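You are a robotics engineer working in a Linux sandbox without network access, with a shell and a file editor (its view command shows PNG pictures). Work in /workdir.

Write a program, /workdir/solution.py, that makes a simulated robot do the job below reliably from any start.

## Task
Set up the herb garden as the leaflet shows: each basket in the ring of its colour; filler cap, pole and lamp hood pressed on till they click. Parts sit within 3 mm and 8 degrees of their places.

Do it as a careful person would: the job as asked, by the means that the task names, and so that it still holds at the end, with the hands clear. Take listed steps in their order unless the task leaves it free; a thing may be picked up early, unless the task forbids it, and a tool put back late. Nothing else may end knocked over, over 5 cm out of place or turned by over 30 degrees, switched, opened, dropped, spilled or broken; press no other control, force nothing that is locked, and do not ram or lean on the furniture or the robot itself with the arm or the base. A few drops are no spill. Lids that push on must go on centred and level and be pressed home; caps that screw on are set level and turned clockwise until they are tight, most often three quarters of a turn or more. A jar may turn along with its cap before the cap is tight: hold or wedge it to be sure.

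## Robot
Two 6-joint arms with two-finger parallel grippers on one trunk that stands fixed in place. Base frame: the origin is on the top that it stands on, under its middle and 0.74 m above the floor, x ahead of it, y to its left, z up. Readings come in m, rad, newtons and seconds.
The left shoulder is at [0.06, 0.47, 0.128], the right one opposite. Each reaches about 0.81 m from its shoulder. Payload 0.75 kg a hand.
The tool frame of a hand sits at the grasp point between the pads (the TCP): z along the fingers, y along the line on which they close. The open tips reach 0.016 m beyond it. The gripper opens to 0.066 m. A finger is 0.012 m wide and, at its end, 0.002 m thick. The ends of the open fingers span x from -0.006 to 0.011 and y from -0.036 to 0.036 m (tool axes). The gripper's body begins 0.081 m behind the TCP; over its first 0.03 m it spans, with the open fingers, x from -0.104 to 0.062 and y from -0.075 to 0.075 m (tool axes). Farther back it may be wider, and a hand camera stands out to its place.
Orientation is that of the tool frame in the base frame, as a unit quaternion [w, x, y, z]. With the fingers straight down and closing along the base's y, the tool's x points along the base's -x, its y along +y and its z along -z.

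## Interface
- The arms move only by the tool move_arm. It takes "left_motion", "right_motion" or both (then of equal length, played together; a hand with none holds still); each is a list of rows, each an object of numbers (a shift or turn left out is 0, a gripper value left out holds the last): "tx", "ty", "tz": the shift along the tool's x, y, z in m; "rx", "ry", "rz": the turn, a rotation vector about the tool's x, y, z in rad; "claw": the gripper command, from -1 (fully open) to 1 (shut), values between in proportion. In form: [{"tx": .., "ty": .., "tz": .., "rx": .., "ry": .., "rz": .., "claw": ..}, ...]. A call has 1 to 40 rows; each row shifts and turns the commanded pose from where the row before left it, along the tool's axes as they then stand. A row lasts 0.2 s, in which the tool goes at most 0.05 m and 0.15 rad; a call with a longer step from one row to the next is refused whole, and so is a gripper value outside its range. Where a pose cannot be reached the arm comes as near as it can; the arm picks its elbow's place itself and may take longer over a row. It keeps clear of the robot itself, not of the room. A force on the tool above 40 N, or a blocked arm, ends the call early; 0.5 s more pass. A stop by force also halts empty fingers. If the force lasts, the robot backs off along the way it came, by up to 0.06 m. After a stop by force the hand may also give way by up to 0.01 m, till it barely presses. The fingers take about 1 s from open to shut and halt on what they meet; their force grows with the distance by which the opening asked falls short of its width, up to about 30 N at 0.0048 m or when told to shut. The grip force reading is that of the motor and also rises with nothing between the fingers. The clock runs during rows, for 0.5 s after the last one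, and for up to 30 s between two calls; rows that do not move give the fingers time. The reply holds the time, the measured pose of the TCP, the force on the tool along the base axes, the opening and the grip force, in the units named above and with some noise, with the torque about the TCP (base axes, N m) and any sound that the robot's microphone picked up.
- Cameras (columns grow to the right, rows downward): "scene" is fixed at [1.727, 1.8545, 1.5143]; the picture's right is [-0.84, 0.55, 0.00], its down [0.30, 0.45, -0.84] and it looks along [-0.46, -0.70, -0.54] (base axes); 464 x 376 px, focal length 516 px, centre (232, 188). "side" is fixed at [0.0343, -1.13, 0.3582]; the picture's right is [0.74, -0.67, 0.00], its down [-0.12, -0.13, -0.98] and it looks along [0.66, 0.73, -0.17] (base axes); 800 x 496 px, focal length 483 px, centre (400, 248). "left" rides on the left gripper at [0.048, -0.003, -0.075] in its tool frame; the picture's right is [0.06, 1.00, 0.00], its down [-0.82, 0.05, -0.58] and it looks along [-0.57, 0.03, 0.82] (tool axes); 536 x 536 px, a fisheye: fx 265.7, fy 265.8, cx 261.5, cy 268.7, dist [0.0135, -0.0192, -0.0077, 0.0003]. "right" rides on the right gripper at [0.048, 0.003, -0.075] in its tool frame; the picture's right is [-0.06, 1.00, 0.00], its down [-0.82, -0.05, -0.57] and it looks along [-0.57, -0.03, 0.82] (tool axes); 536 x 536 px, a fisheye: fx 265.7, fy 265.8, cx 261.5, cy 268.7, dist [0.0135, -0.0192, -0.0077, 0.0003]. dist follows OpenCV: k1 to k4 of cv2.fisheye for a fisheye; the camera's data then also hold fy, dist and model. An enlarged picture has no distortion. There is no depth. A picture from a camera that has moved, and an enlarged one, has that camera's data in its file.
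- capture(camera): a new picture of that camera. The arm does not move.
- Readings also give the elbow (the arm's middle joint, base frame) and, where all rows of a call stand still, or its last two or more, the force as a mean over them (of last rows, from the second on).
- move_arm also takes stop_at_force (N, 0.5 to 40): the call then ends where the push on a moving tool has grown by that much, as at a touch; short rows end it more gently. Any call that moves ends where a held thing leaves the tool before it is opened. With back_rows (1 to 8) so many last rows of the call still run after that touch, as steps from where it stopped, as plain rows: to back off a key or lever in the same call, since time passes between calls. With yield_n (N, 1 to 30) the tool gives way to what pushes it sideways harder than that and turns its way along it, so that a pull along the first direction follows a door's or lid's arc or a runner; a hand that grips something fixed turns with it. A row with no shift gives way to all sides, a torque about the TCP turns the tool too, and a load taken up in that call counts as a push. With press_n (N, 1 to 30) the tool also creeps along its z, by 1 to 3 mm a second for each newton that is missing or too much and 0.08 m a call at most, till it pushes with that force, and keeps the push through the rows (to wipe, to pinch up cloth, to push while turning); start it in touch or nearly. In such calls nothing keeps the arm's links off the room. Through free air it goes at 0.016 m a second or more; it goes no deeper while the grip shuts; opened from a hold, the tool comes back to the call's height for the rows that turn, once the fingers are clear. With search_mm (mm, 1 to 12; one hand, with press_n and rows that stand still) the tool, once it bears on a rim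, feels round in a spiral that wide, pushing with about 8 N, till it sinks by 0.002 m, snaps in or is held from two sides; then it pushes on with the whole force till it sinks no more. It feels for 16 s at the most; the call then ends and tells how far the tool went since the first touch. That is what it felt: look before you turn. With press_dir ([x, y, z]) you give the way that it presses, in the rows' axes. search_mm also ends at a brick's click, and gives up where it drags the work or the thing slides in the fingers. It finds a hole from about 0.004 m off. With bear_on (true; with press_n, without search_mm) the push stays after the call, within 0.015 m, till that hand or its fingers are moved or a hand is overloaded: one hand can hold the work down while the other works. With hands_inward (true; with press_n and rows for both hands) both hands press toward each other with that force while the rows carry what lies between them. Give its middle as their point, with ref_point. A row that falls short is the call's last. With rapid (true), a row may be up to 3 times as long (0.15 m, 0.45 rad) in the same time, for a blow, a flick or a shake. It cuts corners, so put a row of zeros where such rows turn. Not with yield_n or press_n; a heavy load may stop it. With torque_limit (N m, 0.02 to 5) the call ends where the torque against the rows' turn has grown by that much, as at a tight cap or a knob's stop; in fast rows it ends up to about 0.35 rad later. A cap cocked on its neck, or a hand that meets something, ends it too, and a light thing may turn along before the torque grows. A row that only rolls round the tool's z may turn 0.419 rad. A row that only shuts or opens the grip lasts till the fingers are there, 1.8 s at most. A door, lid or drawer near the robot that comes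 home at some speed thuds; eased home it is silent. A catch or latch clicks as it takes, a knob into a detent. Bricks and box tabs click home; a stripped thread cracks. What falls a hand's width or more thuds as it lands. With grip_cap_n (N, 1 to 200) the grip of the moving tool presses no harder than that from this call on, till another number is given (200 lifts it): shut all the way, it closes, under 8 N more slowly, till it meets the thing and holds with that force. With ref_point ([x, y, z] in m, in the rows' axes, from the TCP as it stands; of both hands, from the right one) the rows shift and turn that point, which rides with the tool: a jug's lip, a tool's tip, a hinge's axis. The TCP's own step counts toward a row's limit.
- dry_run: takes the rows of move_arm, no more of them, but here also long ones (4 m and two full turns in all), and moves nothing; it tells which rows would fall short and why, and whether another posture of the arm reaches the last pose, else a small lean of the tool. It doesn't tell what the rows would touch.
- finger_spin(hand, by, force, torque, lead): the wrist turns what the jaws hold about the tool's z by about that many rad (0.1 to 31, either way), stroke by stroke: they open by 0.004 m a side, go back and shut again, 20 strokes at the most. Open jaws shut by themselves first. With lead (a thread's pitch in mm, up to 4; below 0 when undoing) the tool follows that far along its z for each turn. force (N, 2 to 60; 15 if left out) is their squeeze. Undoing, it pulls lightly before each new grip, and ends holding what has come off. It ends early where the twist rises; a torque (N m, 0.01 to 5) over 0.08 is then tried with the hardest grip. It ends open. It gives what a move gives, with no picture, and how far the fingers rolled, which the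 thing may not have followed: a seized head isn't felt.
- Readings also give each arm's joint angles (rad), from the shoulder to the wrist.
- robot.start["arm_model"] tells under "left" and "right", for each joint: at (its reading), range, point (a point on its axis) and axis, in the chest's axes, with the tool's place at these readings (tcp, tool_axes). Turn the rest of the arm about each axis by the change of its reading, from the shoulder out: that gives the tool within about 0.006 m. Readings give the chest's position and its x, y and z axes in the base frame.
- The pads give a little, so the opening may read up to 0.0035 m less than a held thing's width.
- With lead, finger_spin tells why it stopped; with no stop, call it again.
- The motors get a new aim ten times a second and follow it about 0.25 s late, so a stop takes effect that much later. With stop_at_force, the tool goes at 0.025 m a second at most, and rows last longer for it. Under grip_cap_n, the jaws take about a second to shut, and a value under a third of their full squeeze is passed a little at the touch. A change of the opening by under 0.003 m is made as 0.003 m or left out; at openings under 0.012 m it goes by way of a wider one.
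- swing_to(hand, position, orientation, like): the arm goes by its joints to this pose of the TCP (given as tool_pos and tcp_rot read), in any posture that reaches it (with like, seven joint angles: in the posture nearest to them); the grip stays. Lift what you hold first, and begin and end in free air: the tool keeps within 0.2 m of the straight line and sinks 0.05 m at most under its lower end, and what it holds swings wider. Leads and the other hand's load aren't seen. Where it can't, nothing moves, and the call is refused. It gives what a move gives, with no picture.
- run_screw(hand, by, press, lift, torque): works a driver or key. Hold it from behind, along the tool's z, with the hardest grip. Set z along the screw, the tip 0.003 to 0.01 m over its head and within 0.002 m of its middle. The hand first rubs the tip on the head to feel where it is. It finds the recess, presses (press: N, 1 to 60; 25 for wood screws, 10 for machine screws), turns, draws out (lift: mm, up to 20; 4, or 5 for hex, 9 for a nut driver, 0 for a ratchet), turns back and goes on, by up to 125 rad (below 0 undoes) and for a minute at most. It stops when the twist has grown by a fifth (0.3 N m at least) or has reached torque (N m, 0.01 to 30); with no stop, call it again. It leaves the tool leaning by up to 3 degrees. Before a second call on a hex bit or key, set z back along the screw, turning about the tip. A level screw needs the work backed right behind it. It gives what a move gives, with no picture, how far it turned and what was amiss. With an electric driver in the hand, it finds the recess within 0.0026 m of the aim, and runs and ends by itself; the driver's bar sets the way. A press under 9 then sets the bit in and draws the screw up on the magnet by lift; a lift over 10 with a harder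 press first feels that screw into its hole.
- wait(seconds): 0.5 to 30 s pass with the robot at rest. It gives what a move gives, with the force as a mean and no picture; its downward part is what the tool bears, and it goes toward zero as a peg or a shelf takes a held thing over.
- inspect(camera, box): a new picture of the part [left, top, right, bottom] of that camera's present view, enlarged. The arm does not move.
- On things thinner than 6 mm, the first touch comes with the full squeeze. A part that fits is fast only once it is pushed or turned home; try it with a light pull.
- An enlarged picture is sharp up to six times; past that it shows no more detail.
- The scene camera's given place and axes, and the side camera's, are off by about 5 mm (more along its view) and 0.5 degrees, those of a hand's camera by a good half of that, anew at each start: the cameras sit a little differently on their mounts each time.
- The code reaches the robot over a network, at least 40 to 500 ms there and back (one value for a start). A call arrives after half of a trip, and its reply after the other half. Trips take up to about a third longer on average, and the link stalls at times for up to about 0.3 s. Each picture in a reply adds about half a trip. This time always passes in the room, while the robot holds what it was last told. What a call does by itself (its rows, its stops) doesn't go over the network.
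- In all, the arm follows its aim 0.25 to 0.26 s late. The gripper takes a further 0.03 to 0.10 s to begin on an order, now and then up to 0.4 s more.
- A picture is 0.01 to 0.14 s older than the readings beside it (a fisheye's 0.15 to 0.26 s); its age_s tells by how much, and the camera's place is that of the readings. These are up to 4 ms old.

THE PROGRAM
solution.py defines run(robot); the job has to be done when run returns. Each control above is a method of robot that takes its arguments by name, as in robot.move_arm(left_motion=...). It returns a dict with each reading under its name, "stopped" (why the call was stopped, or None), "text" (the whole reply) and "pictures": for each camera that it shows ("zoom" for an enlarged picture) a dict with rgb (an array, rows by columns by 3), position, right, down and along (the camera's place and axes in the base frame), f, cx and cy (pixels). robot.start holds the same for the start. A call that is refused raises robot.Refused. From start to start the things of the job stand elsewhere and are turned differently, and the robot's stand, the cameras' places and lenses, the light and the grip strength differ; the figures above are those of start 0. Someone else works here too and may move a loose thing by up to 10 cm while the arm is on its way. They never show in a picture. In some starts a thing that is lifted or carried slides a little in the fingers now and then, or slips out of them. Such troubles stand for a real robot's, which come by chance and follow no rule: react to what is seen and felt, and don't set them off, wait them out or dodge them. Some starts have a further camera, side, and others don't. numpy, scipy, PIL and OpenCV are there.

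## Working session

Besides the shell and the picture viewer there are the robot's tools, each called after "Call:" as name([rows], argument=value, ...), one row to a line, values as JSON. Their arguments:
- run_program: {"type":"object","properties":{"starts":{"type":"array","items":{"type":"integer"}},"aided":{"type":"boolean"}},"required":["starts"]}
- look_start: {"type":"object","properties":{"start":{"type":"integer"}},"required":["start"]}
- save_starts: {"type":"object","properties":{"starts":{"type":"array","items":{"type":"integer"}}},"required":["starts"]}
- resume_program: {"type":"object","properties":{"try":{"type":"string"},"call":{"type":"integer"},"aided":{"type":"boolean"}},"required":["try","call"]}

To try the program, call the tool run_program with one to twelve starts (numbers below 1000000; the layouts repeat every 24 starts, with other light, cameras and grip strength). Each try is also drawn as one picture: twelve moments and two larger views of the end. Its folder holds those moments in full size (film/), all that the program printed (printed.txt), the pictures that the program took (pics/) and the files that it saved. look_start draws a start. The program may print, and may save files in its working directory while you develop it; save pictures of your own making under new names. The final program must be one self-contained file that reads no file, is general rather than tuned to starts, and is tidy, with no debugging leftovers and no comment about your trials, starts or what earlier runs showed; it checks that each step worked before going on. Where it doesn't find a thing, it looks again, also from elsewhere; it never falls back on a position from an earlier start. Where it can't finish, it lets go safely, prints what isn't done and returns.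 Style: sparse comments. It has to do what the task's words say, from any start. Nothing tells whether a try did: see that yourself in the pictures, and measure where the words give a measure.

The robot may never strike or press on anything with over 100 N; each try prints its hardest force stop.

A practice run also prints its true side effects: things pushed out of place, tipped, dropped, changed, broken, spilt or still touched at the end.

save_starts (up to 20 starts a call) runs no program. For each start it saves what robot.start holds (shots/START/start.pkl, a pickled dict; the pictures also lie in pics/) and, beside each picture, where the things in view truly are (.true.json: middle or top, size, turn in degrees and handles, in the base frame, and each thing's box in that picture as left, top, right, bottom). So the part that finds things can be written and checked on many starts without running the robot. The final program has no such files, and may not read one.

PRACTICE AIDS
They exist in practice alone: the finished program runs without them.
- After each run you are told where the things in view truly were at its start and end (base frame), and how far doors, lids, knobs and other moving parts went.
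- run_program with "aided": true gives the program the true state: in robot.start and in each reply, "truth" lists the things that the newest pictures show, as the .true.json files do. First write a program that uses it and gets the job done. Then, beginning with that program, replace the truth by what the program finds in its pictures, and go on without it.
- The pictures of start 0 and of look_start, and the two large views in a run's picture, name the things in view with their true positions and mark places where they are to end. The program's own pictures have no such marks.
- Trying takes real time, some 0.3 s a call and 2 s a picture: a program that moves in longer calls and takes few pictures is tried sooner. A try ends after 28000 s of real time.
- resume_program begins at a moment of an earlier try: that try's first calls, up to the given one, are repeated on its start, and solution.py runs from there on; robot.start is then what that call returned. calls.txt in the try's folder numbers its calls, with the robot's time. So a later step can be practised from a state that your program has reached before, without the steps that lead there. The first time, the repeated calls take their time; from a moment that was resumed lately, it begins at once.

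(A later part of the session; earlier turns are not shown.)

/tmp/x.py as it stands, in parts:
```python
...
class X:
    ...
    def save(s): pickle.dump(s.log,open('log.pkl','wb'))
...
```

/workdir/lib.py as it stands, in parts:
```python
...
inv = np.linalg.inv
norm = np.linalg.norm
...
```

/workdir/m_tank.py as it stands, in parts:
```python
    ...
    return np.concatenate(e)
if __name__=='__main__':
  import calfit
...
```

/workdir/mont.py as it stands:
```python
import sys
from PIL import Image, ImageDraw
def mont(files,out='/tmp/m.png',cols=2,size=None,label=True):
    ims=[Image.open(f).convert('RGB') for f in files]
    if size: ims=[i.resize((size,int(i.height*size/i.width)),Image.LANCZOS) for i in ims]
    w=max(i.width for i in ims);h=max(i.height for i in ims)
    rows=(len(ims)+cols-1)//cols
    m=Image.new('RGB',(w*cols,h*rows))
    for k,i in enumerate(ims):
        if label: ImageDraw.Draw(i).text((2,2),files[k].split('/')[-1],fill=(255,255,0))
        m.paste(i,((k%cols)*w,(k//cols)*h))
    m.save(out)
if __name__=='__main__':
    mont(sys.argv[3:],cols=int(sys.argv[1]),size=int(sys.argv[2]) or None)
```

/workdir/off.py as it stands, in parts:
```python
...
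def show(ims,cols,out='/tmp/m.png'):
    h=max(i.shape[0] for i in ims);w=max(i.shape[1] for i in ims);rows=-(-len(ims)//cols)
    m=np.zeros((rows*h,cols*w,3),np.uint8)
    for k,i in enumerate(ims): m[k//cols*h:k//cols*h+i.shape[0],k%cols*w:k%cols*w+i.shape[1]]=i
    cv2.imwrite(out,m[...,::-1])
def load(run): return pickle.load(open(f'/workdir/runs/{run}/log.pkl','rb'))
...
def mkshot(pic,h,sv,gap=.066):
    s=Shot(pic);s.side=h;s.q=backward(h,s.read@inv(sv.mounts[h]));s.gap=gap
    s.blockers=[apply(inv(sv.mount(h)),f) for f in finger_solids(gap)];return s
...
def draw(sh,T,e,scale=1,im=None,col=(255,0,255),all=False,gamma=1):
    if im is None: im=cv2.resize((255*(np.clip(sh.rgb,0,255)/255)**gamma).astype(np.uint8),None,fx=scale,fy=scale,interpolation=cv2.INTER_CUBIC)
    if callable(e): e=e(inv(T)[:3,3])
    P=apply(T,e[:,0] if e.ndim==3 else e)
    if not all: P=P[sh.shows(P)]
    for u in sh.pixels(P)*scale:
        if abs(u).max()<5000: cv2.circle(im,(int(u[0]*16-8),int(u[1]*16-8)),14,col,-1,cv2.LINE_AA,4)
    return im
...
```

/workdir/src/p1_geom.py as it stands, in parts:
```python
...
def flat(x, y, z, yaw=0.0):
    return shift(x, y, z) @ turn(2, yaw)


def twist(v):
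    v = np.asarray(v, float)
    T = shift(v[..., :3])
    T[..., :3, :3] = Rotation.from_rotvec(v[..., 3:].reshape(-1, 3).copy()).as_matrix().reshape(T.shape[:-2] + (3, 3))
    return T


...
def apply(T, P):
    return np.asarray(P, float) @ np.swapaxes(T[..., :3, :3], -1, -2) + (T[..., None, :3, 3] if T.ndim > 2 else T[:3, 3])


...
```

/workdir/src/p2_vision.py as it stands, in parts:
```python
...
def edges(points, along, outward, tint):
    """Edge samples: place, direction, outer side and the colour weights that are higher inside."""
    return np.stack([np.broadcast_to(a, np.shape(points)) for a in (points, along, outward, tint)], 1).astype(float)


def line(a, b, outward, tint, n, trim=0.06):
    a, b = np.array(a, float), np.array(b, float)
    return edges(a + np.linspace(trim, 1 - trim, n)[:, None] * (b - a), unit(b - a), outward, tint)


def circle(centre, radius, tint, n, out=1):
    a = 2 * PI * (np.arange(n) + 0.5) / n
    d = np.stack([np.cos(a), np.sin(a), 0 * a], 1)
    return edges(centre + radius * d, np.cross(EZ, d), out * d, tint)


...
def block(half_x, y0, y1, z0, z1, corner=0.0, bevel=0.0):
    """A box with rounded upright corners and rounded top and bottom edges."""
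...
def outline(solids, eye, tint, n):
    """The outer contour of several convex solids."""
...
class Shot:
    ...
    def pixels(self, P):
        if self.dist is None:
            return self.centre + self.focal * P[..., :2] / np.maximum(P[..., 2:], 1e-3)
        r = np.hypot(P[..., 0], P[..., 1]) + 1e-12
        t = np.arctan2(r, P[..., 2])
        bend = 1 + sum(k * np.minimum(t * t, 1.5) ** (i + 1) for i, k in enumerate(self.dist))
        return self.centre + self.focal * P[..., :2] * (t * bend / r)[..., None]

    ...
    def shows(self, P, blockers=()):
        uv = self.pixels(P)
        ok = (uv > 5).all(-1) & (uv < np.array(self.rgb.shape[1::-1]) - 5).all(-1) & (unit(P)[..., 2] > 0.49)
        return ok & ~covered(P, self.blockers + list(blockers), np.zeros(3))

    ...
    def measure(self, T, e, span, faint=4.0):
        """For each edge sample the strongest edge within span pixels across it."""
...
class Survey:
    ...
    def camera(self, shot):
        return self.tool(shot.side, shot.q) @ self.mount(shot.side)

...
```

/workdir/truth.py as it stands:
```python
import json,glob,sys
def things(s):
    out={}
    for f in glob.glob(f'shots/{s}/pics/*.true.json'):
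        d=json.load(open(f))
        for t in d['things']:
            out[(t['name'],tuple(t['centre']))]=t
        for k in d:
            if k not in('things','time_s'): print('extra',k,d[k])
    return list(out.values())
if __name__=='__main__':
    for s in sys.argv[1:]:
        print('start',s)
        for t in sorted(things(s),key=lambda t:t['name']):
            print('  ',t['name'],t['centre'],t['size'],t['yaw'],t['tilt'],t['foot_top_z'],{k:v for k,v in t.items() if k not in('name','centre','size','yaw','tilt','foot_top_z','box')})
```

View /workdir/start0/pics/000_side.png

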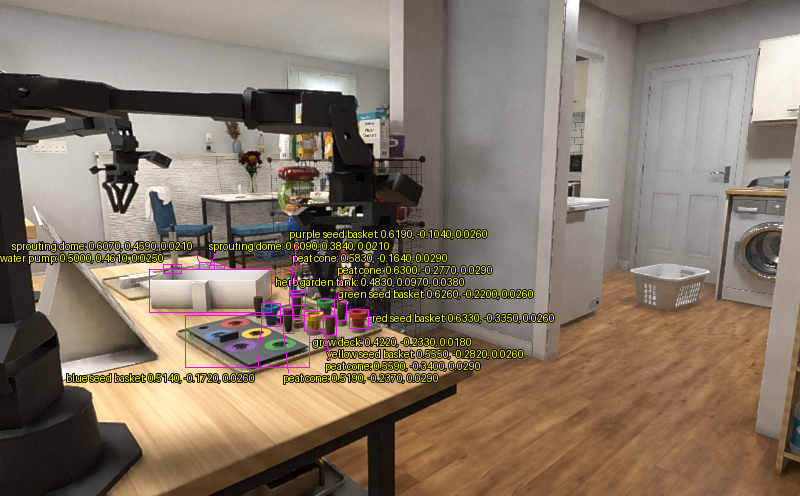

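```bash
cd /workdir && ls runs/009_start0/pics/*.png | head -50; python3 mont.py 4 480 $(ls runs/009_start0/pics/*.png | head -12)
```

```text
runs/009_start0/pics/000_left.png
runs/009_start0/pics/000_right.png
runs/009_start0/pics/000_scene.png
runs/009_start0/pics/000_side.png
runs/009_start0/pics/006_left.png
runs/009_start0/pics/007_zoom.png
runs/009_start0/pics/008_zoom.png
runs/009_start0/pics/009_zoom.png
runs/009_start0/pics/010_zoom.png
runs/009_start0/pics/011_zoom.png
runs/009_start0/pics/015_left.png
runs/009_start0/pics/016_zoom.png
runs/009_start0/pics/017_zoom.png
runs/009_start0/pics/021_left.png
runs/009_start0/pics/022_zoom.png
runs/009_start0/pics/023_zoom.png
runs/009_start0/pics/030_left.png
runs/009_start0/pics/031_zoom.png
runs/009_start0/pics/032_zoom.png
runs/009_start0/pics/037_left.png
runs/009_start0/pics/038_zoom.png
runs/009_start0/pics/039_zoom.png
runs/009_start0/pics/046_right.png
runs/009_start0/pics/047_zoom.png
runs/009_start0/pics/048_zoom.png
runs/009_start0/pics/052_right.png
runs/009_start0/pics/053_zoom.png
runs/009_start0/pics/054_zoom.png
runs/009_start0/pics/059_right.png
runs/009_start0/pics/060_zoom.png
runs/009_start0/pics/061_zoom.png
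runs/009_start0/pics/062_zoom.png
```

View /tmp/m.png

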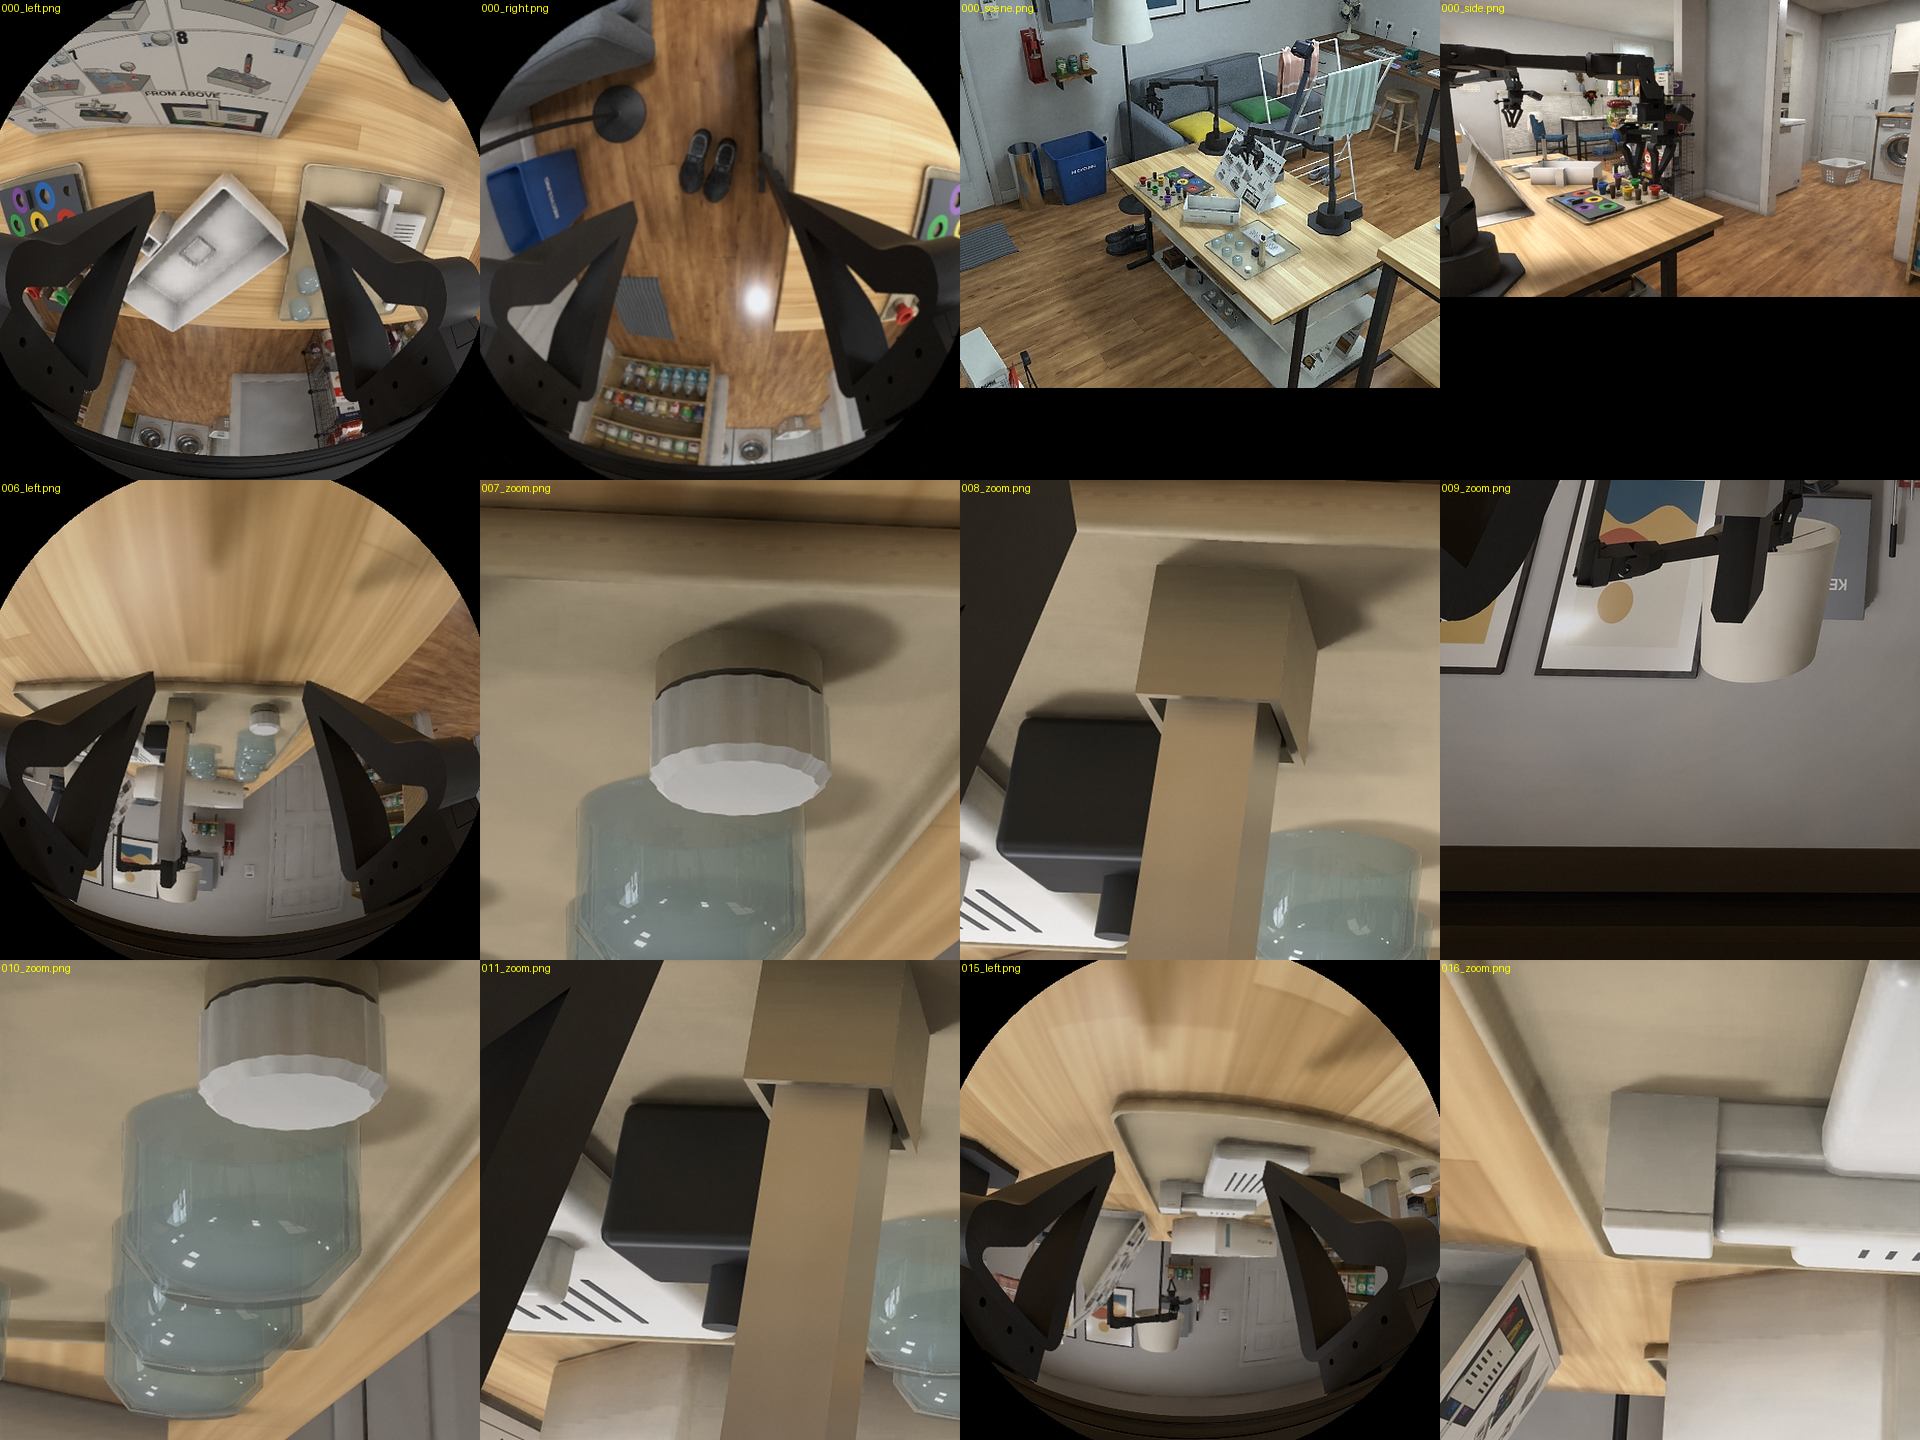

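```bash
cd /workdir && python3 - <<'E'
import glob
from PIL import Image, ImageDraw
fs=sorted(glob.glob('runs/009_start0/pics/*.png'))[12:]
fs=[f for f in fs if 'zoom' in f]
ims=[Image.open(f).convert('RGB').rotate(180).resize((480,480)) for f in fs]
m=Image.new('RGB',(480*4,480*4))
for k,(i,f) in enumerate(zip(ims,fs)):
    ImageDraw.Draw(i).text((2,2),f.split('/')[-1],fill=(255,255,0)); m.paste(i,(k%4*480,k//4*480))
m.save('/tmp/m.png'); print(Image.open(fs[0]).size,len(fs))
E
```

```text
(536, 536) 14
```

View /tmp/m.png

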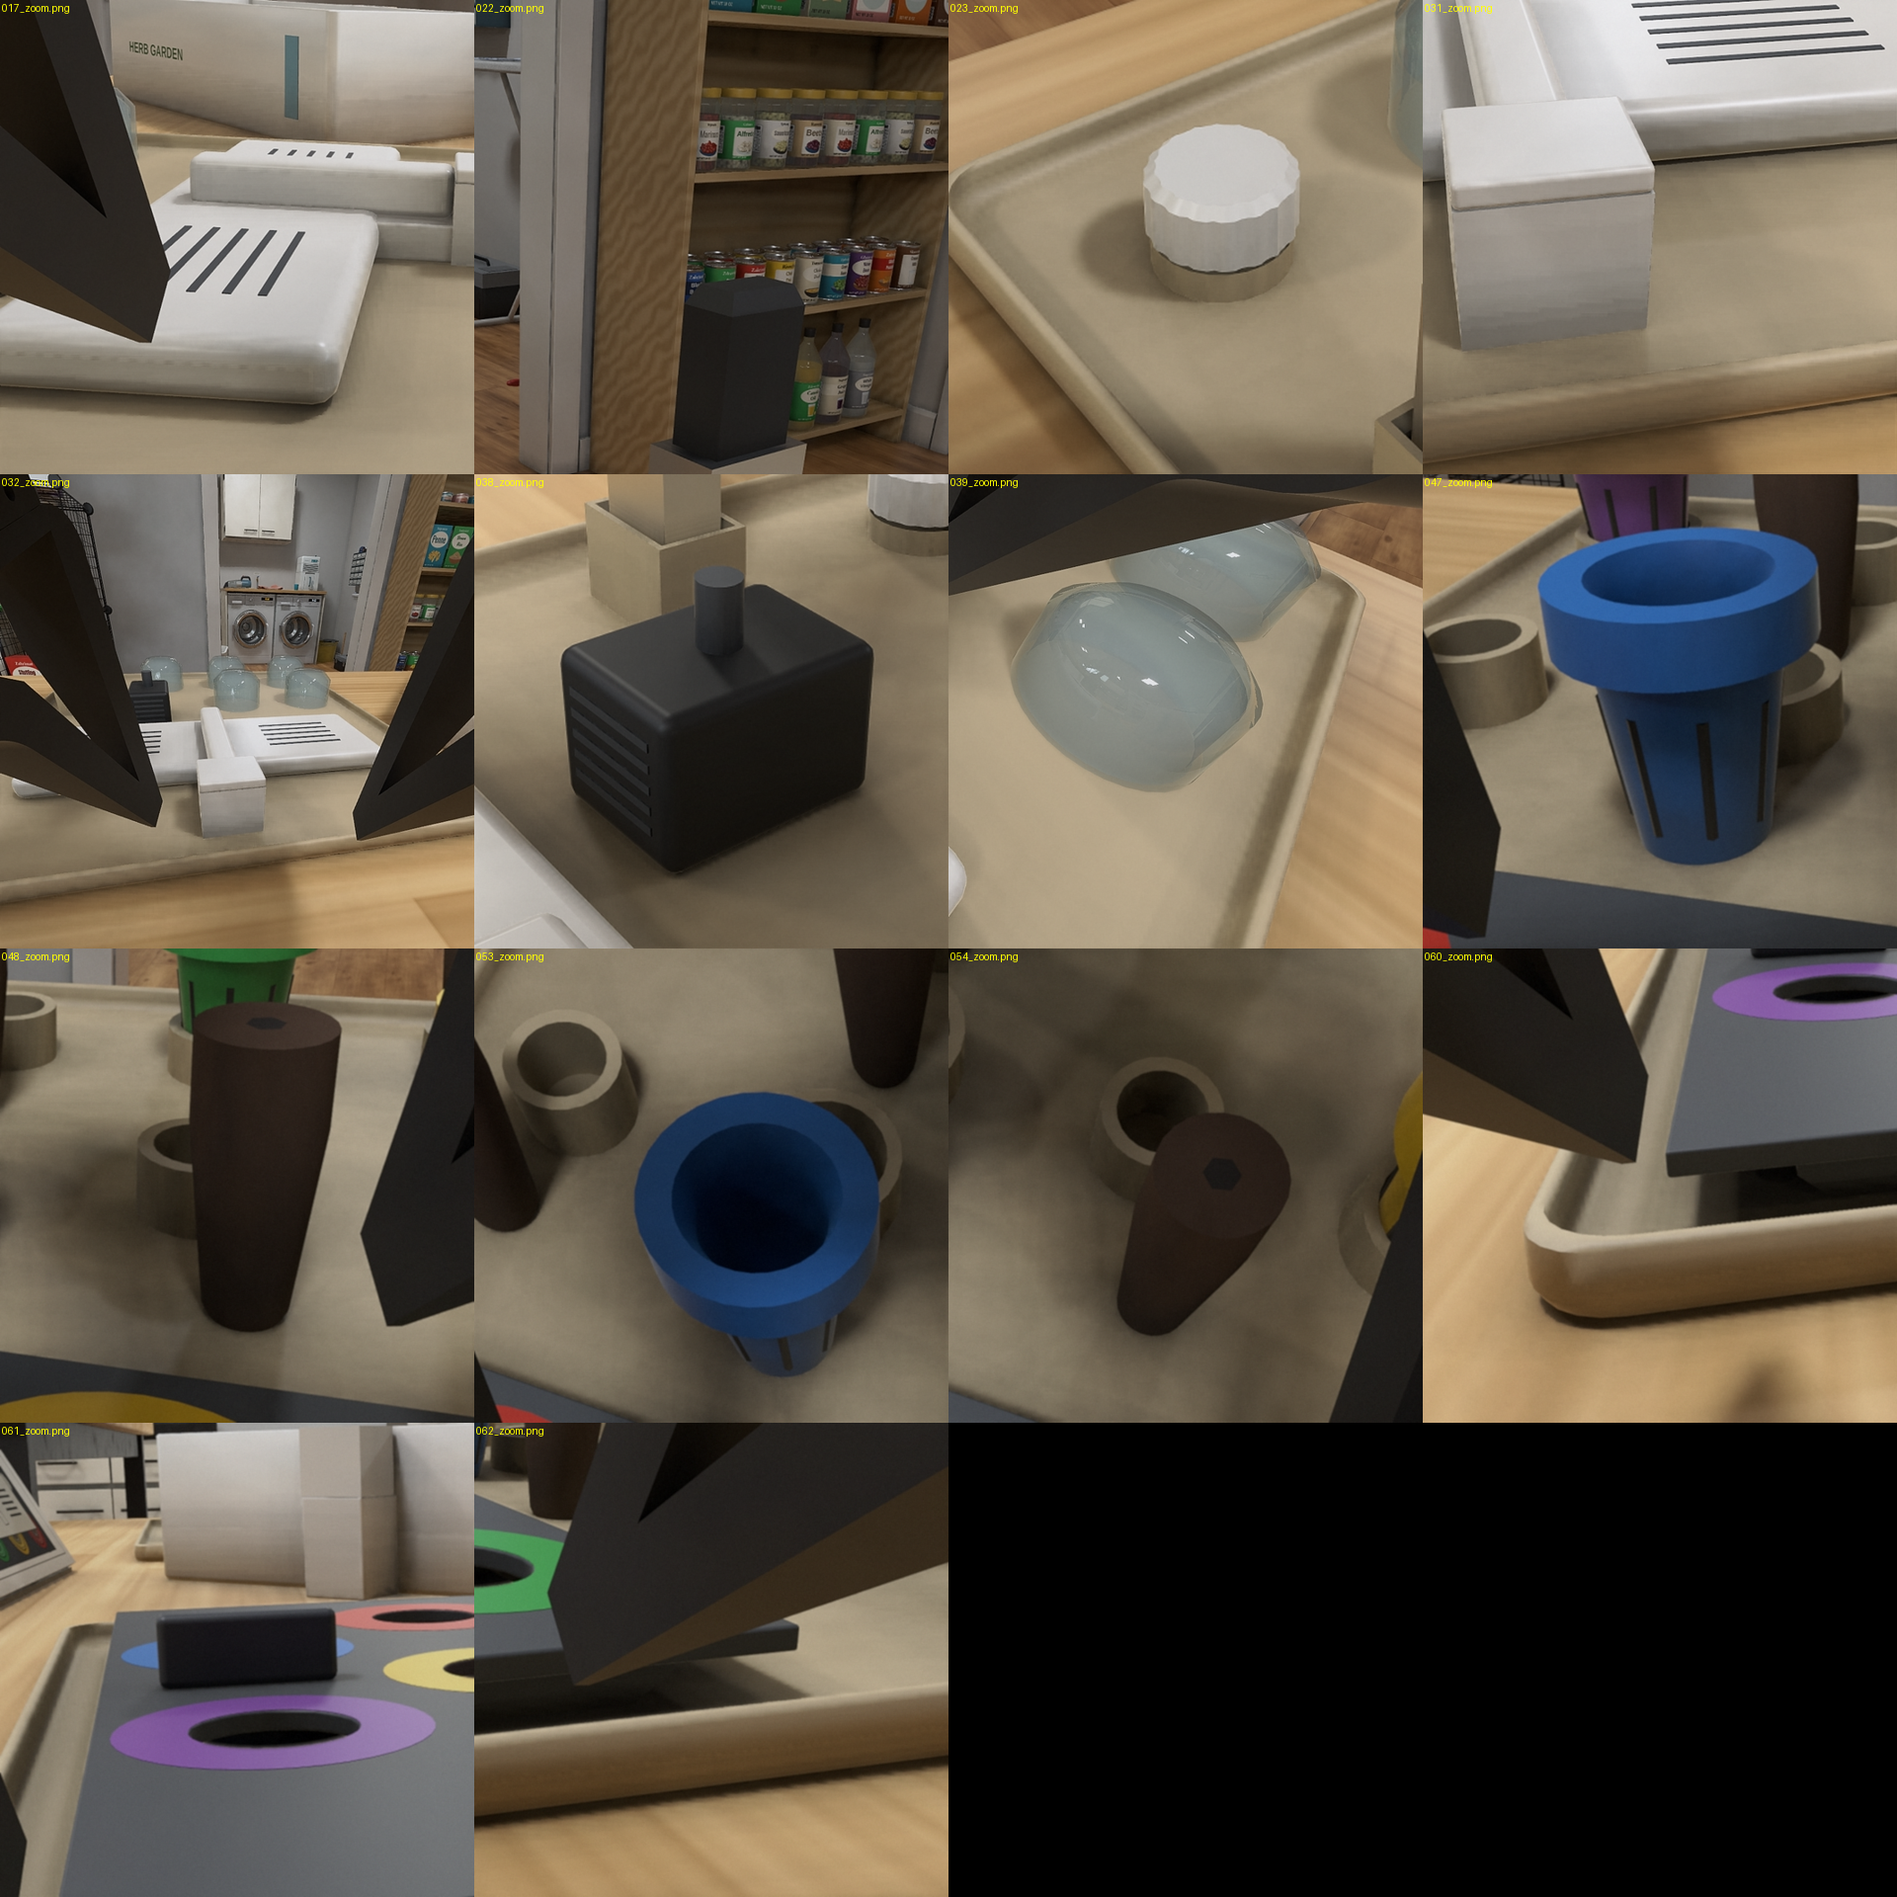

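```bash
cd /workdir && nproc && free -g | head -2 && cat > shape.py <<'E'
from off import *
from scipy.optimize import least_squares
def shots(run,sv):
    L=load(run);out={};gap=.066
    for i,e in enumerate(L):
        if 'pic' in e:
            s=mkshot(e['pic'],e['h'],sv);s.C=sv.camera(s);out[len(out)]=s
    return out
def fit(views,p,model,free,spans=(12,8,5,3),loose=(.001,.003)):
    "model(p,eye)->edges in the world frame"
    p=dict(p);d=np.zeros((len(views),6))
    for span in spans:
        obs=[]
        for s,dk in zip(views,d):
            T=inv(s.C@twist(dk));eye=(s.C@twist(dk))[:3,3];e=model(p,eye);m=s.shows(apply(T,e[:,0]))
            f,n,ok=s.measure(T,e[m],span);idx=np.where(m)[0][ok];obs.append((eye,idx,f[ok],n[ok],len(e)))
        def res(x):
            q=dict(p);q.update(zip(free,x));D=x[len(free):].reshape(-1,6);r=[(D/np.repeat(loose,3)).ravel()*2]
            for s,dk,(eye,idx,f,n,N) in zip(views,D,obs):
                e=model(q,eye);r.append(((s.pixels(apply(inv(s.C@twist(dk)),e[idx,0]))-f)*n).sum(1))
            return np.concatenate(r)
        o=least_squares(res,np.r_[[p[k] for k in free],d.ravel()],loss='soft_l1',f_scale=span/4,x_scale=1e-3,diff_step=None,max_nfev=20)
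        p.update(zip(free,o.x));d=o.x[len(free):].reshape(-1,6)
    print({k:round(float(v),4) for k,v in p.items()},'med',np.median(abs(o.fun)).round(2),len(o.fun));print((d*1e3).round(1))
    return p,[draw(s,inv(s.C@twist(dk)),model(p,(s.C@twist(dk))[:3,3]),gamma=.7)[::-1,::-1] for s,dk in zip(views,d)]
def onz(s,uv,z,flip=False):
    uv=np.array(uv,float)
    if flip: uv=np.array(s.rgb.shape[1::-1])-uv
    d=s.C[:3,:3]@np.r_[(uv-s.centre)/s.focal,1];return s.C[:3,3]+d*(z-s.C[2,3])/d[2]
def above(s,uv,P,flip=False):
    uv=np.array(uv,float)
    if flip: uv=np.array(s.rgb.shape[1::-1])-uv
    d=s.C[:3,:3]@np.r_[(uv-s.centre)/s.focal,1];t=(P[:2]-s.C[:2,3])@d[:2]/(d[:2]@d[:2]);return s.C[:3,3]+d*t
E
python3 - <<'E'
from shape import *
sv=pickle.load(open('sv0.pkl','rb'));S=shots('009_start0',sv)
import glob
fs=sorted(glob.glob('runs/009_start0/pics/*.png'))[4:]
for k,s in S.items(): print(k,fs[k][-13:],s.C[:3,3].round(3),s.focal.round(0))
k=536/480
# hood block (031)
s=S[13]
P={n:onz(s,np.array(uv)*k,.004,True) for n,uv in dict(a=(40,353),b=(226,331)).items()};print(P,norm(P['a']-P['b']))
print(above(s,np.array((30,197))*k,P['a'],True),above(s,np.array((233,174))*k,P['b'],True))
h=above(s,np.array((30,197))*k,P['a'],True)[2]
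print([onz(s,np.array(uv)*k,h,True).round(4) for uv in((21,110),(199,100),(30,197),(233,174))])
E
```

```text
2
               total        used        free      shared  buff/cache   available
Mem:               3           0           3           0           0           3
0 /006_left.png [0.568 0.721 0.104] [266. 266.]
1 /007_zoom.png [0.568 0.721 0.104] [1527. 1527.]
2 /008_zoom.png [0.568 0.721 0.104] [1446. 1446.]
3 /009_zoom.png [0.568 0.721 0.104] [617. 617.]
4 /010_zoom.png [0.568 0.721 0.104] [1590. 1590.]
5 /011_zoom.png [0.568 0.721 0.104] [1479. 1479.]
6 /015_left.png [0.362 0.66  0.086] [266. 266.]
7 /016_zoom.png [0.362 0.66  0.086] [1306. 1306.]
8 /017_zoom.png [0.362 0.66  0.086] [924. 924.]
9 /021_left.png [0.417 0.64  0.196] [266. 266.]
10 /022_zoom.png [0.418 0.64  0.197] [1149. 1149.]
11 /023_zoom.png [0.418 0.64  0.197] [1736. 1736.]
12 /030_left.png [0.237 0.419 0.104] [266. 266.]
13 /031_zoom.png [0.237 0.419 0.104] [1036. 1036.]
14 /032_zoom.png [0.237 0.419 0.104] [338. 338.]
15 /037_left.png [0.399 0.301 0.135] [266. 266.]
16 /038_zoom.png [0.399 0.301 0.135] [1430. 1430.]
17 /039_zoom.png [0.399 0.301 0.135] [579. 579.]
18 046_right.png [ 0.372 -0.256  0.106] [266. 266.]
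19 /047_zoom.png [ 0.372 -0.256  0.106] [1322. 1322.]
20 /048_zoom.png [ 0.372 -0.256  0.106] [1183. 1183.]
21 052_right.png [ 0.434 -0.236  0.182] [266. 266.]
22 /053_zoom.png [ 0.434 -0.236  0.182] [1044. 1044.]
23 /054_zoom.png [ 0.434 -0.236  0.182] [1069. 1069.]
24 059_right.png [ 0.39  -0.498  0.065] [266. 266.]
25 /060_zoom.png [ 0.39  -0.498  0.065] [1053. 1053.]
26 /061_zoom.png [ 0.39  -0.498  0.065] [1362. 1362.]
27 /062_zoom.png [ 0.39  -0.498  0.065] [1179. 1179.]
{'a': array([0.34458182, 0.42003076, 0.004     ]), 'b': array([0.3452096, 0.3908205, 0.004    ])} 0.02921701214745768
[0.3445849  0.41972501 0.03263868] [0.34529589 0.39116007 0.03343167]
[array([0.3698, 0.4203, 0.0326]), array([0.3695, 0.3915, 0.0326]), array([0.3446, 0.4197, 0.0326]), array([0.3465, 0.3909, 0.0326])]
```

```bash
cd /workdir && cat > m_parts.py <<'E'
from shape import *
import sys
sv=pickle.load(open('sv0.pkl','rb'));S=shots('009_start0',sv)
k=536/480
def moved(e,T):
    o=e@T[:3,:3].T;o[:,0]+=T[:3,3];o[:,3]=e[:,3];return o
def sides(prof,eye,tint,n=6):
    az=np.arctan2(eye[1],eye[0]);D=np.hypot(eye[0],eye[1]);out=[]
    for (r0,z0),(r1,z1) in zip(prof,prof[1:]):
        c=np.clip((r0+(r1-r0)/(z1-z0)*(eye[2]-z0))/D,-.99,.99)
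        for s in(-1,1):
            a=az+s*np.arccos(c);d=np.array([np.cos(a),np.sin(a),0]);out.append(line(r0*d+z0*EZ,r1*d+z1*EZ,d,tint,n,.12))
    return np.concatenate(out)
def arc(r,z,eye,tint,n,mid,half,up=0):
    az=np.arctan2(eye[1],eye[0]);a=az+mid+np.linspace(-half,half,n);d=np.stack([np.cos(a),np.sin(a),0*a],1)
    return edges(r*d+z*EZ,np.cross(EZ,d),d,tint)
def put(f):
    def m(p,eye):
        T=flat(p['x'],p['y'],p['z'],p.get('a',0));return moved(f(p,apply(inv(T),eye)),T)
    return m
if __name__=='__main__':
  ims=[]
  @put
  def basket(p,eye):
    return np.concatenate([circle((0,0,p['h']),p['R'],ANY,40),circle((0,0,p['h']),p['ri'],ANY,30),arc(p['R'],p['hf'],eye,ANY,20,0,1.4),arc(p['r0'],0,eye,ANY,14,0,1.2),sides([(p['R'],p['hf']),(p['R'],p['h'])],eye,ANY),sides([(p['r0'],0),(p['r1'],.022)],eye,ANY,10)])
  P=onz(S[19],np.array((260,95))*k,.048,True);Q=onz(S[22],np.array((287,252))*k,.048,True);print(P,Q)
  p,i=fit([S[19],S[22]],dict(x=Q[0],y=Q[1],z=.004,h=.044,R=.019,ri=.0128,hf=.035,r0=.0105,r1=.013),basket,'x y z ri hf r0 r1'.split(),(20,12,8,5,3));ims+=i
  @put
  def cone(p,eye):
    return np.concatenate([circle((0,0,p['h']),p['R'],ANY,40),arc(p['r0'],0,eye,ANY,14,0,1.2),sides([(p['r0'],0),(p['r1'],p['h1']),(p['R'],p['h'])],eye,-BRIGHT,12)])
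  P=onz(S[20],np.array((270,76))*k,.054,True);Q=onz(S[23],np.array((277,228))*k,.054,True);print(P,Q)
  p,i=fit([S[20],S[23]],dict(x=Q[0],y=Q[1],z=.004,h=.05,R=.0105,r0=.007,r1=.0102,h1=.033),cone,'x y z r0 r1 h1'.split(),(20,12,8,5,3));ims+=i
  @put
  def cap(p,eye):
    return np.concatenate([circle((0,0,p['h']),p['rt'],ANY,30),arc(p['R'],p['hb'],eye,ANY,20,0,1.4),arc(p['rs'],0,eye,ANY,14,0,1.2),sides([(p['R'],p['hb']),(p['R'],p['h']-.002)],eye,ANY,8)])
  P=onz(S[1],np.array((260,300))*k,.025);Q=onz(S[11],np.array((277,162))*k,.025,True);print(P,Q)
  p,i=fit([S[1],S[11],S[4]],dict(x=Q[0],y=Q[1],z=.004,h=.021,R=.015,rt=.013,rs=.014,hb=.008),cap,'x y h R rt rs hb'.split(),(30,20,12,8,5,3));ims+=i
  show(ims,4)
E
python3 m_parts.py
```

```text
[ 0.51708086 -0.1760616   0.048     ] [ 0.51519246 -0.17789082  0.048     ]
{'x': 0.5101, 'y': -0.1808, 'z': 0.0102, 'h': 0.044, 'R': 0.019, 'ri': 0.0132, 'hf': 0.0344, 'r0': 0.0088, 'r1': 0.0135} med 0.26 272
[[-0.3  3.8  0.2  1.5 -1.2 -1.1]
 [ 0.3 -1.3  0.2 -0.9 -0.4 -0.4]]
[ 0.52183387 -0.24276555  0.054     ] [ 0.52081848 -0.24340323  0.054     ]
{'x': 0.5215, 'y': -0.2431, 'z': 0.0029, 'h': 0.05, 'R': 0.0105, 'r0': 0.007, 'r1': 0.0106, 'h1': 0.0339} med 0.25 189
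[[-0.1 -0.7 -0.2  2.8 -0.7 -0.6]
 [ 0.1  1.1 -0.2  6.3  1.4 -0. ]]
[0.60540934 0.52470681 0.025     ] [0.60819687 0.52407387 0.025     ]
{'x': 0.6055, 'y': 0.5254, 'z': 0.004, 'h': 0.0199, 'R': 0.0139, 'rt': 0.014, 'rs': 0.0128, 'hb': 0.0086} med 0.81 233
[[ 0.1  0.  -0.1  5.1 -0.2 -3.2]
 [-0.3 -0.4  0.1  1.  -0.7 -0.2]
 [ 0.1  0.1 -0.2  5.2 -0.3 -4.5]]
```

View /tmp/m.png

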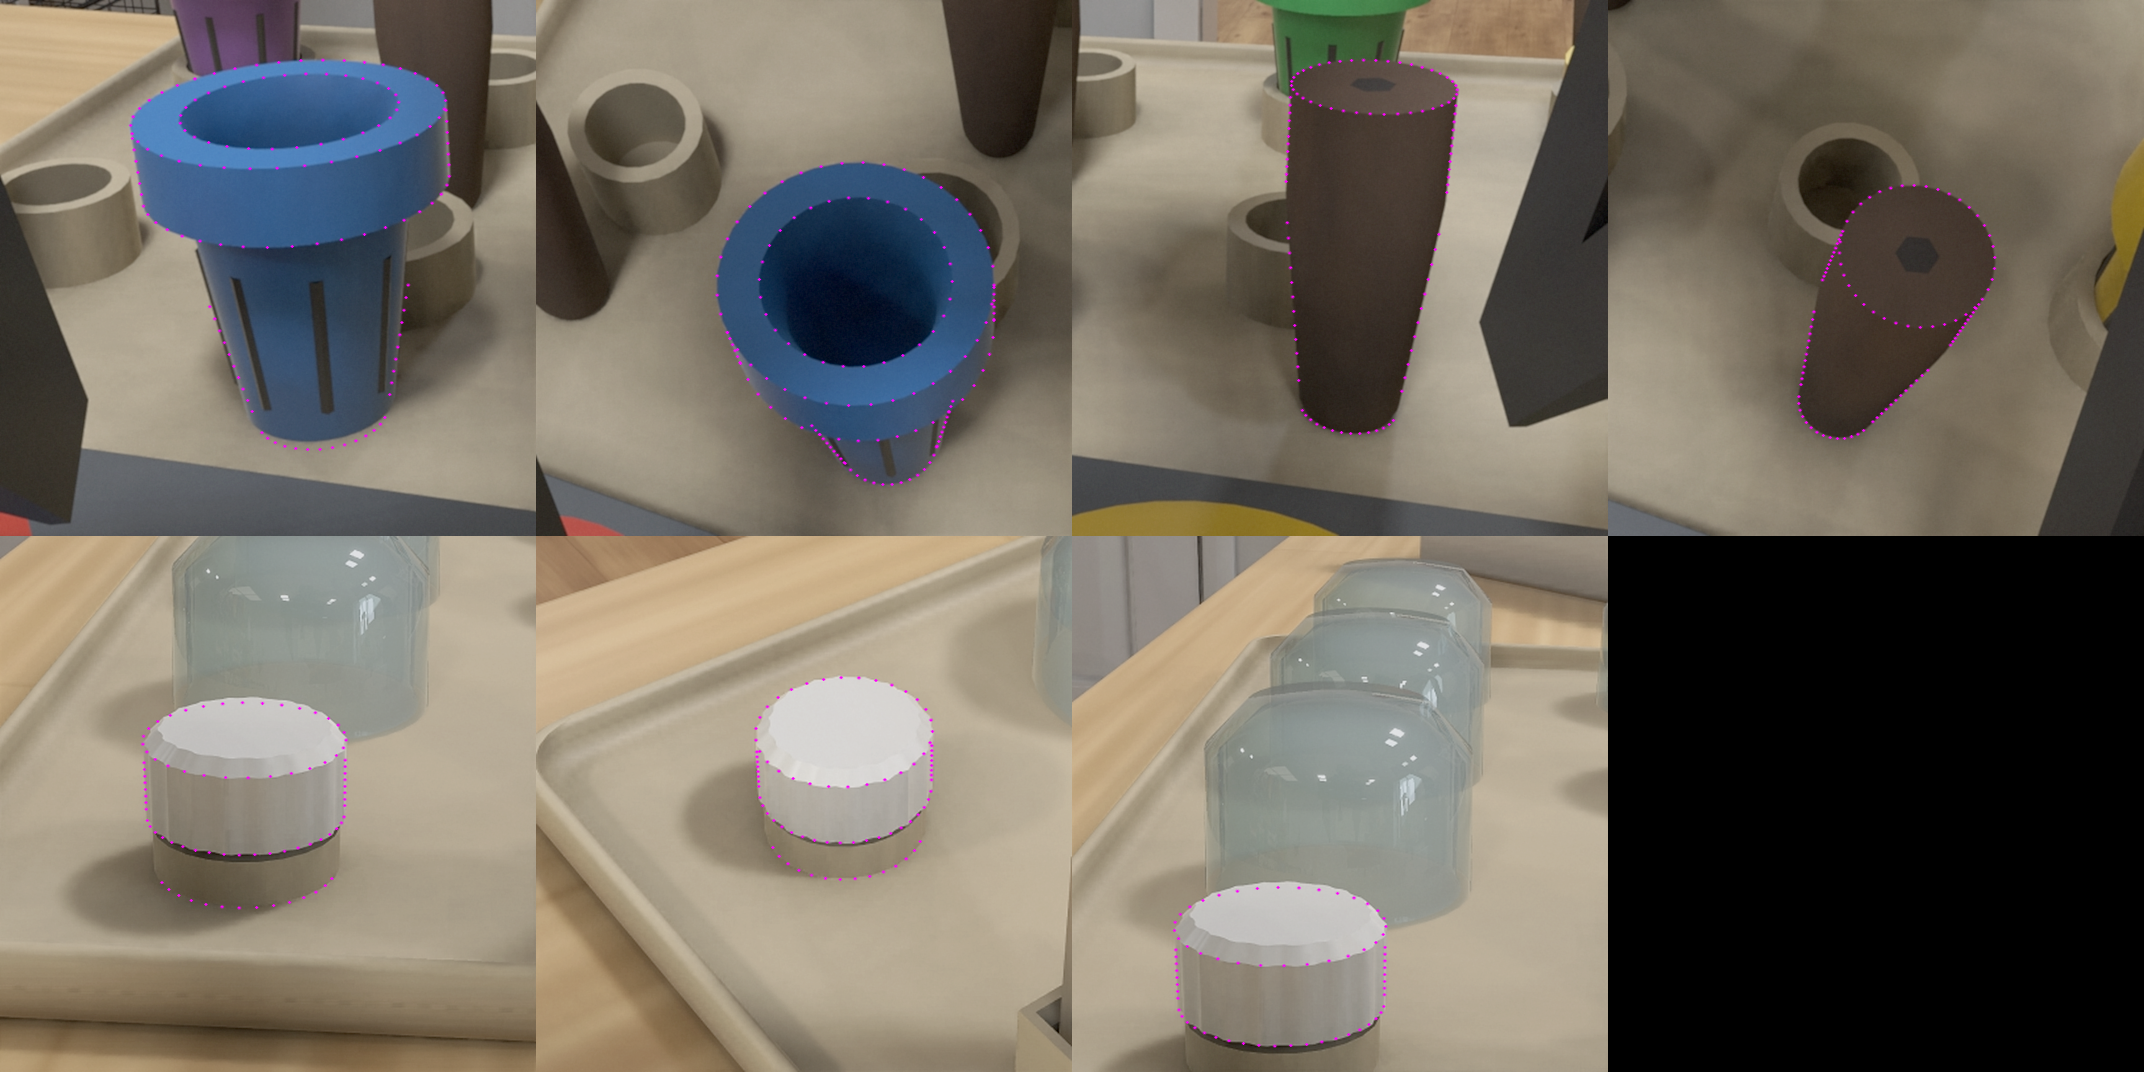

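```bash
cd /workdir && python3 - <<'E'
from truth import things
from collections import defaultdict
d=defaultdict(set)
for s in range(24):
    for t in things(s): d[t['name'].split()[-1]].add((tuple(t['size']),tuple(t['foot_top_z'])))
for k,v in d.items(): print(k,v)
E
cat > /tmp/a.py <<'E'
import sys;sys.path.insert(0,'/workdir')
from m_parts import *
ims=[]
@put
def basket(p,eye):
    return np.concatenate([circle((0,0,p['h']),p['R'],ANY,40),circle((0,0,p['h']),p['ri'],ANY,30),arc(p['R'],p['hf'],eye,ANY,20,0,1.4),arc(p['r0'],0,eye,PALE,14,0,1.2),sides([(p['R'],p['hf']),(p['R'],p['h'])],eye,ANY),sides([(p['r0'],0),(p['r1'],.022)],eye,PALE,10)])
p,i=fit([S[19],S[22]],dict(x=.5152,y=-.178,z=.0035,h=.044,R=.019,ri=.0132,hf=.035,r0=.0095,r1=.013),basket,'x y R h ri hf r0 r1'.split(),(20,12,8,5,3));ims+=i
@put
def dome(p,eye):
    return np.concatenate([arc(p['R'],0,eye,PALE,20,0,1.4),sides([(p['R'],0),(p['R'],p['h1']),(p['r2'],p['h2'])],eye,PALE,8),arc(p['r2'],p['h2'],eye,PALE,20,PI,.9)])
Q=onz(S[17],np.array((195,215))*k,.02,True);print(Q)
p,i=fit([S[17]],dict(x=Q[0],y=Q[1],z=.004,R=.023,h1=.022,r2=.017,h2=.031),dome,'x y h1 r2 h2'.split(),(30,20,12,8,5,3));ims+=i
p,i=fit([S[4]],dict(x=.613,y=.449,z=.004,R=.023,h1=.022,r2=.017,h2=.031),dome,'x y h1 r2 h2'.split(),(30,20,12,8,5,3));ims+=i
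def boxe(x0,x1,y0,y1,z0,z1,eye,n=8,bottom=True):
    c=np.array([(x0+x1)/2,(y0+y1)/2,(z0+z1)/2]);h=np.array([x1-x0,y1-y0,z1-z0])/2;out=[]
    for ax in range(3):
        i,j=(ax+1)%3,(ax+2)%3
        for a in(-1,1):
            for b in(-1,1):
                E=np.eye(3);m=c+a*h[i]*E[i]+b*h[j]*E[j]
                if not bottom and ax!=2 and m[2]<c[2]: continue
                v=(eye-m)
                if v[i]*a>0 or v[j]*b>0: out.append(line(m-h[ax]*E[ax],m+h[ax]*E[ax],a*E[i]+b*E[j],ANY,n,.12))
    return np.concatenate(out)
@put
def pump(p,eye):
    return np.concatenate([outline([block(.022,-.016,.016,0,p['h'],.0025,.0025)],eye,-BRIGHT,80)[:70],circle((0,0,.042),p['r'],ANY,20),sides([(p['r'],p['h']),(p['r'],.042)],eye,ANY)])
for h in(.028,.03):
  p,i=fit([S[16]],dict(x=.505,y=.456,z=.004,a=.07,h=h,r=.004),pump,'x y a r'.split(),(40,30,20,12,8,5,3))
ims+=i
@put
def pole(p,eye):
    return np.concatenate([boxe(-p['hx'],p['hx'],-p['hy'],p['hy'],0,p['hh'],eye)[:],boxe(-p['px'],p['px'],-p['py'],p['py'],.03,p['ph'],eye,20,False),boxe(-p['tx'],p['tx'],-p['ty'],p['ty'],p['ph'],p['th'],eye,8,False)])
Q=onz(S[2],np.array((265,83))*k,.004);print(Q)
p0=dict(x=Q[0],y=Q[1]-.015,z=.004,a=.035,hx=.011,hy=.015,hh=.025,px=.007,py=.011,ph=.16,tx=.0055,ty=.008,th=.185)
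V=[S[2],S[3],S[10],S[16]]
ims+=[draw(s,inv(s.C),pole(p0,s.C[:3,3]),gamma=.7)[::-1,::-1] for s in V]
show(ims,5)
E
python3 /tmp/a.py
```

```text
tank {((0.27, 0.152, 0.075), (0.0, 0.075))}
pump {((0.044, 0.032, 0.042), (0.004, 0.046))}
deck {((0.27, 0.125, 0.028), (0.004, 0.032))}
basket {((0.038, 0.04, 0.044), (0.004, 0.048))}
cone {((0.021, 0.021, 0.05), (0.004, 0.054)), ((0.021, 0.021, 0.05), (0.0, 0.05))}
dome {((0.046, 0.046, 0.034), (0.004, 0.039))}
{'x': 0.5157, 'y': -0.1774, 'z': 0.0035, 'h': 0.0442, 'R': 0.0201, 'ri': 0.014, 'hf': 0.0342, 'r0': 0.0104, 'r1': 0.0133} med 0.22 267
[[-0.4 -0.3  0.1  0.4 -1.5 -2.1]
 [ 0.3  0.1 -0.2 -0.9 -1.7 -0.4]]
[0.53556179 0.29838627 0.02      ]
{'x': 0.5363, 'y': 0.3021, 'z': 0.004, 'R': 0.023, 'h1': 0.0252, 'r2': 0.0188, 'h2': 0.0299} med 0.3 58
[[ 0.  -1.1  0.4  0.1  0.2  0.3]]
{'x': 0.6076, 'y': 0.4595, 'z': 0.004, 'R': 0.023, 'h1': 0.0242, 'r2': 0.0151, 'h2': 0.0328} med 0.71 43
[[ 0.  -2.2  0.2  1.  -0.1 -0.2]]
{'x': 0.4939, 'y': 0.4494, 'z': 0.004, 'a': 0.2429, 'h': 0.028, 'r': -0.0} med 0.81 78
[[  -0.     1.    -0.3   26.9   -0.9 -145.9]]
{'x': 0.4976, 'y': 0.455, 'z': 0.004, 'a': 0.2537, 'h': 0.03, 'r': 0.0} med 0.44 86
[[  -0.     0.1   -0.     1.8   -0.9 -132.7]]
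[0.52916965 0.53803588 0.004     ]
```

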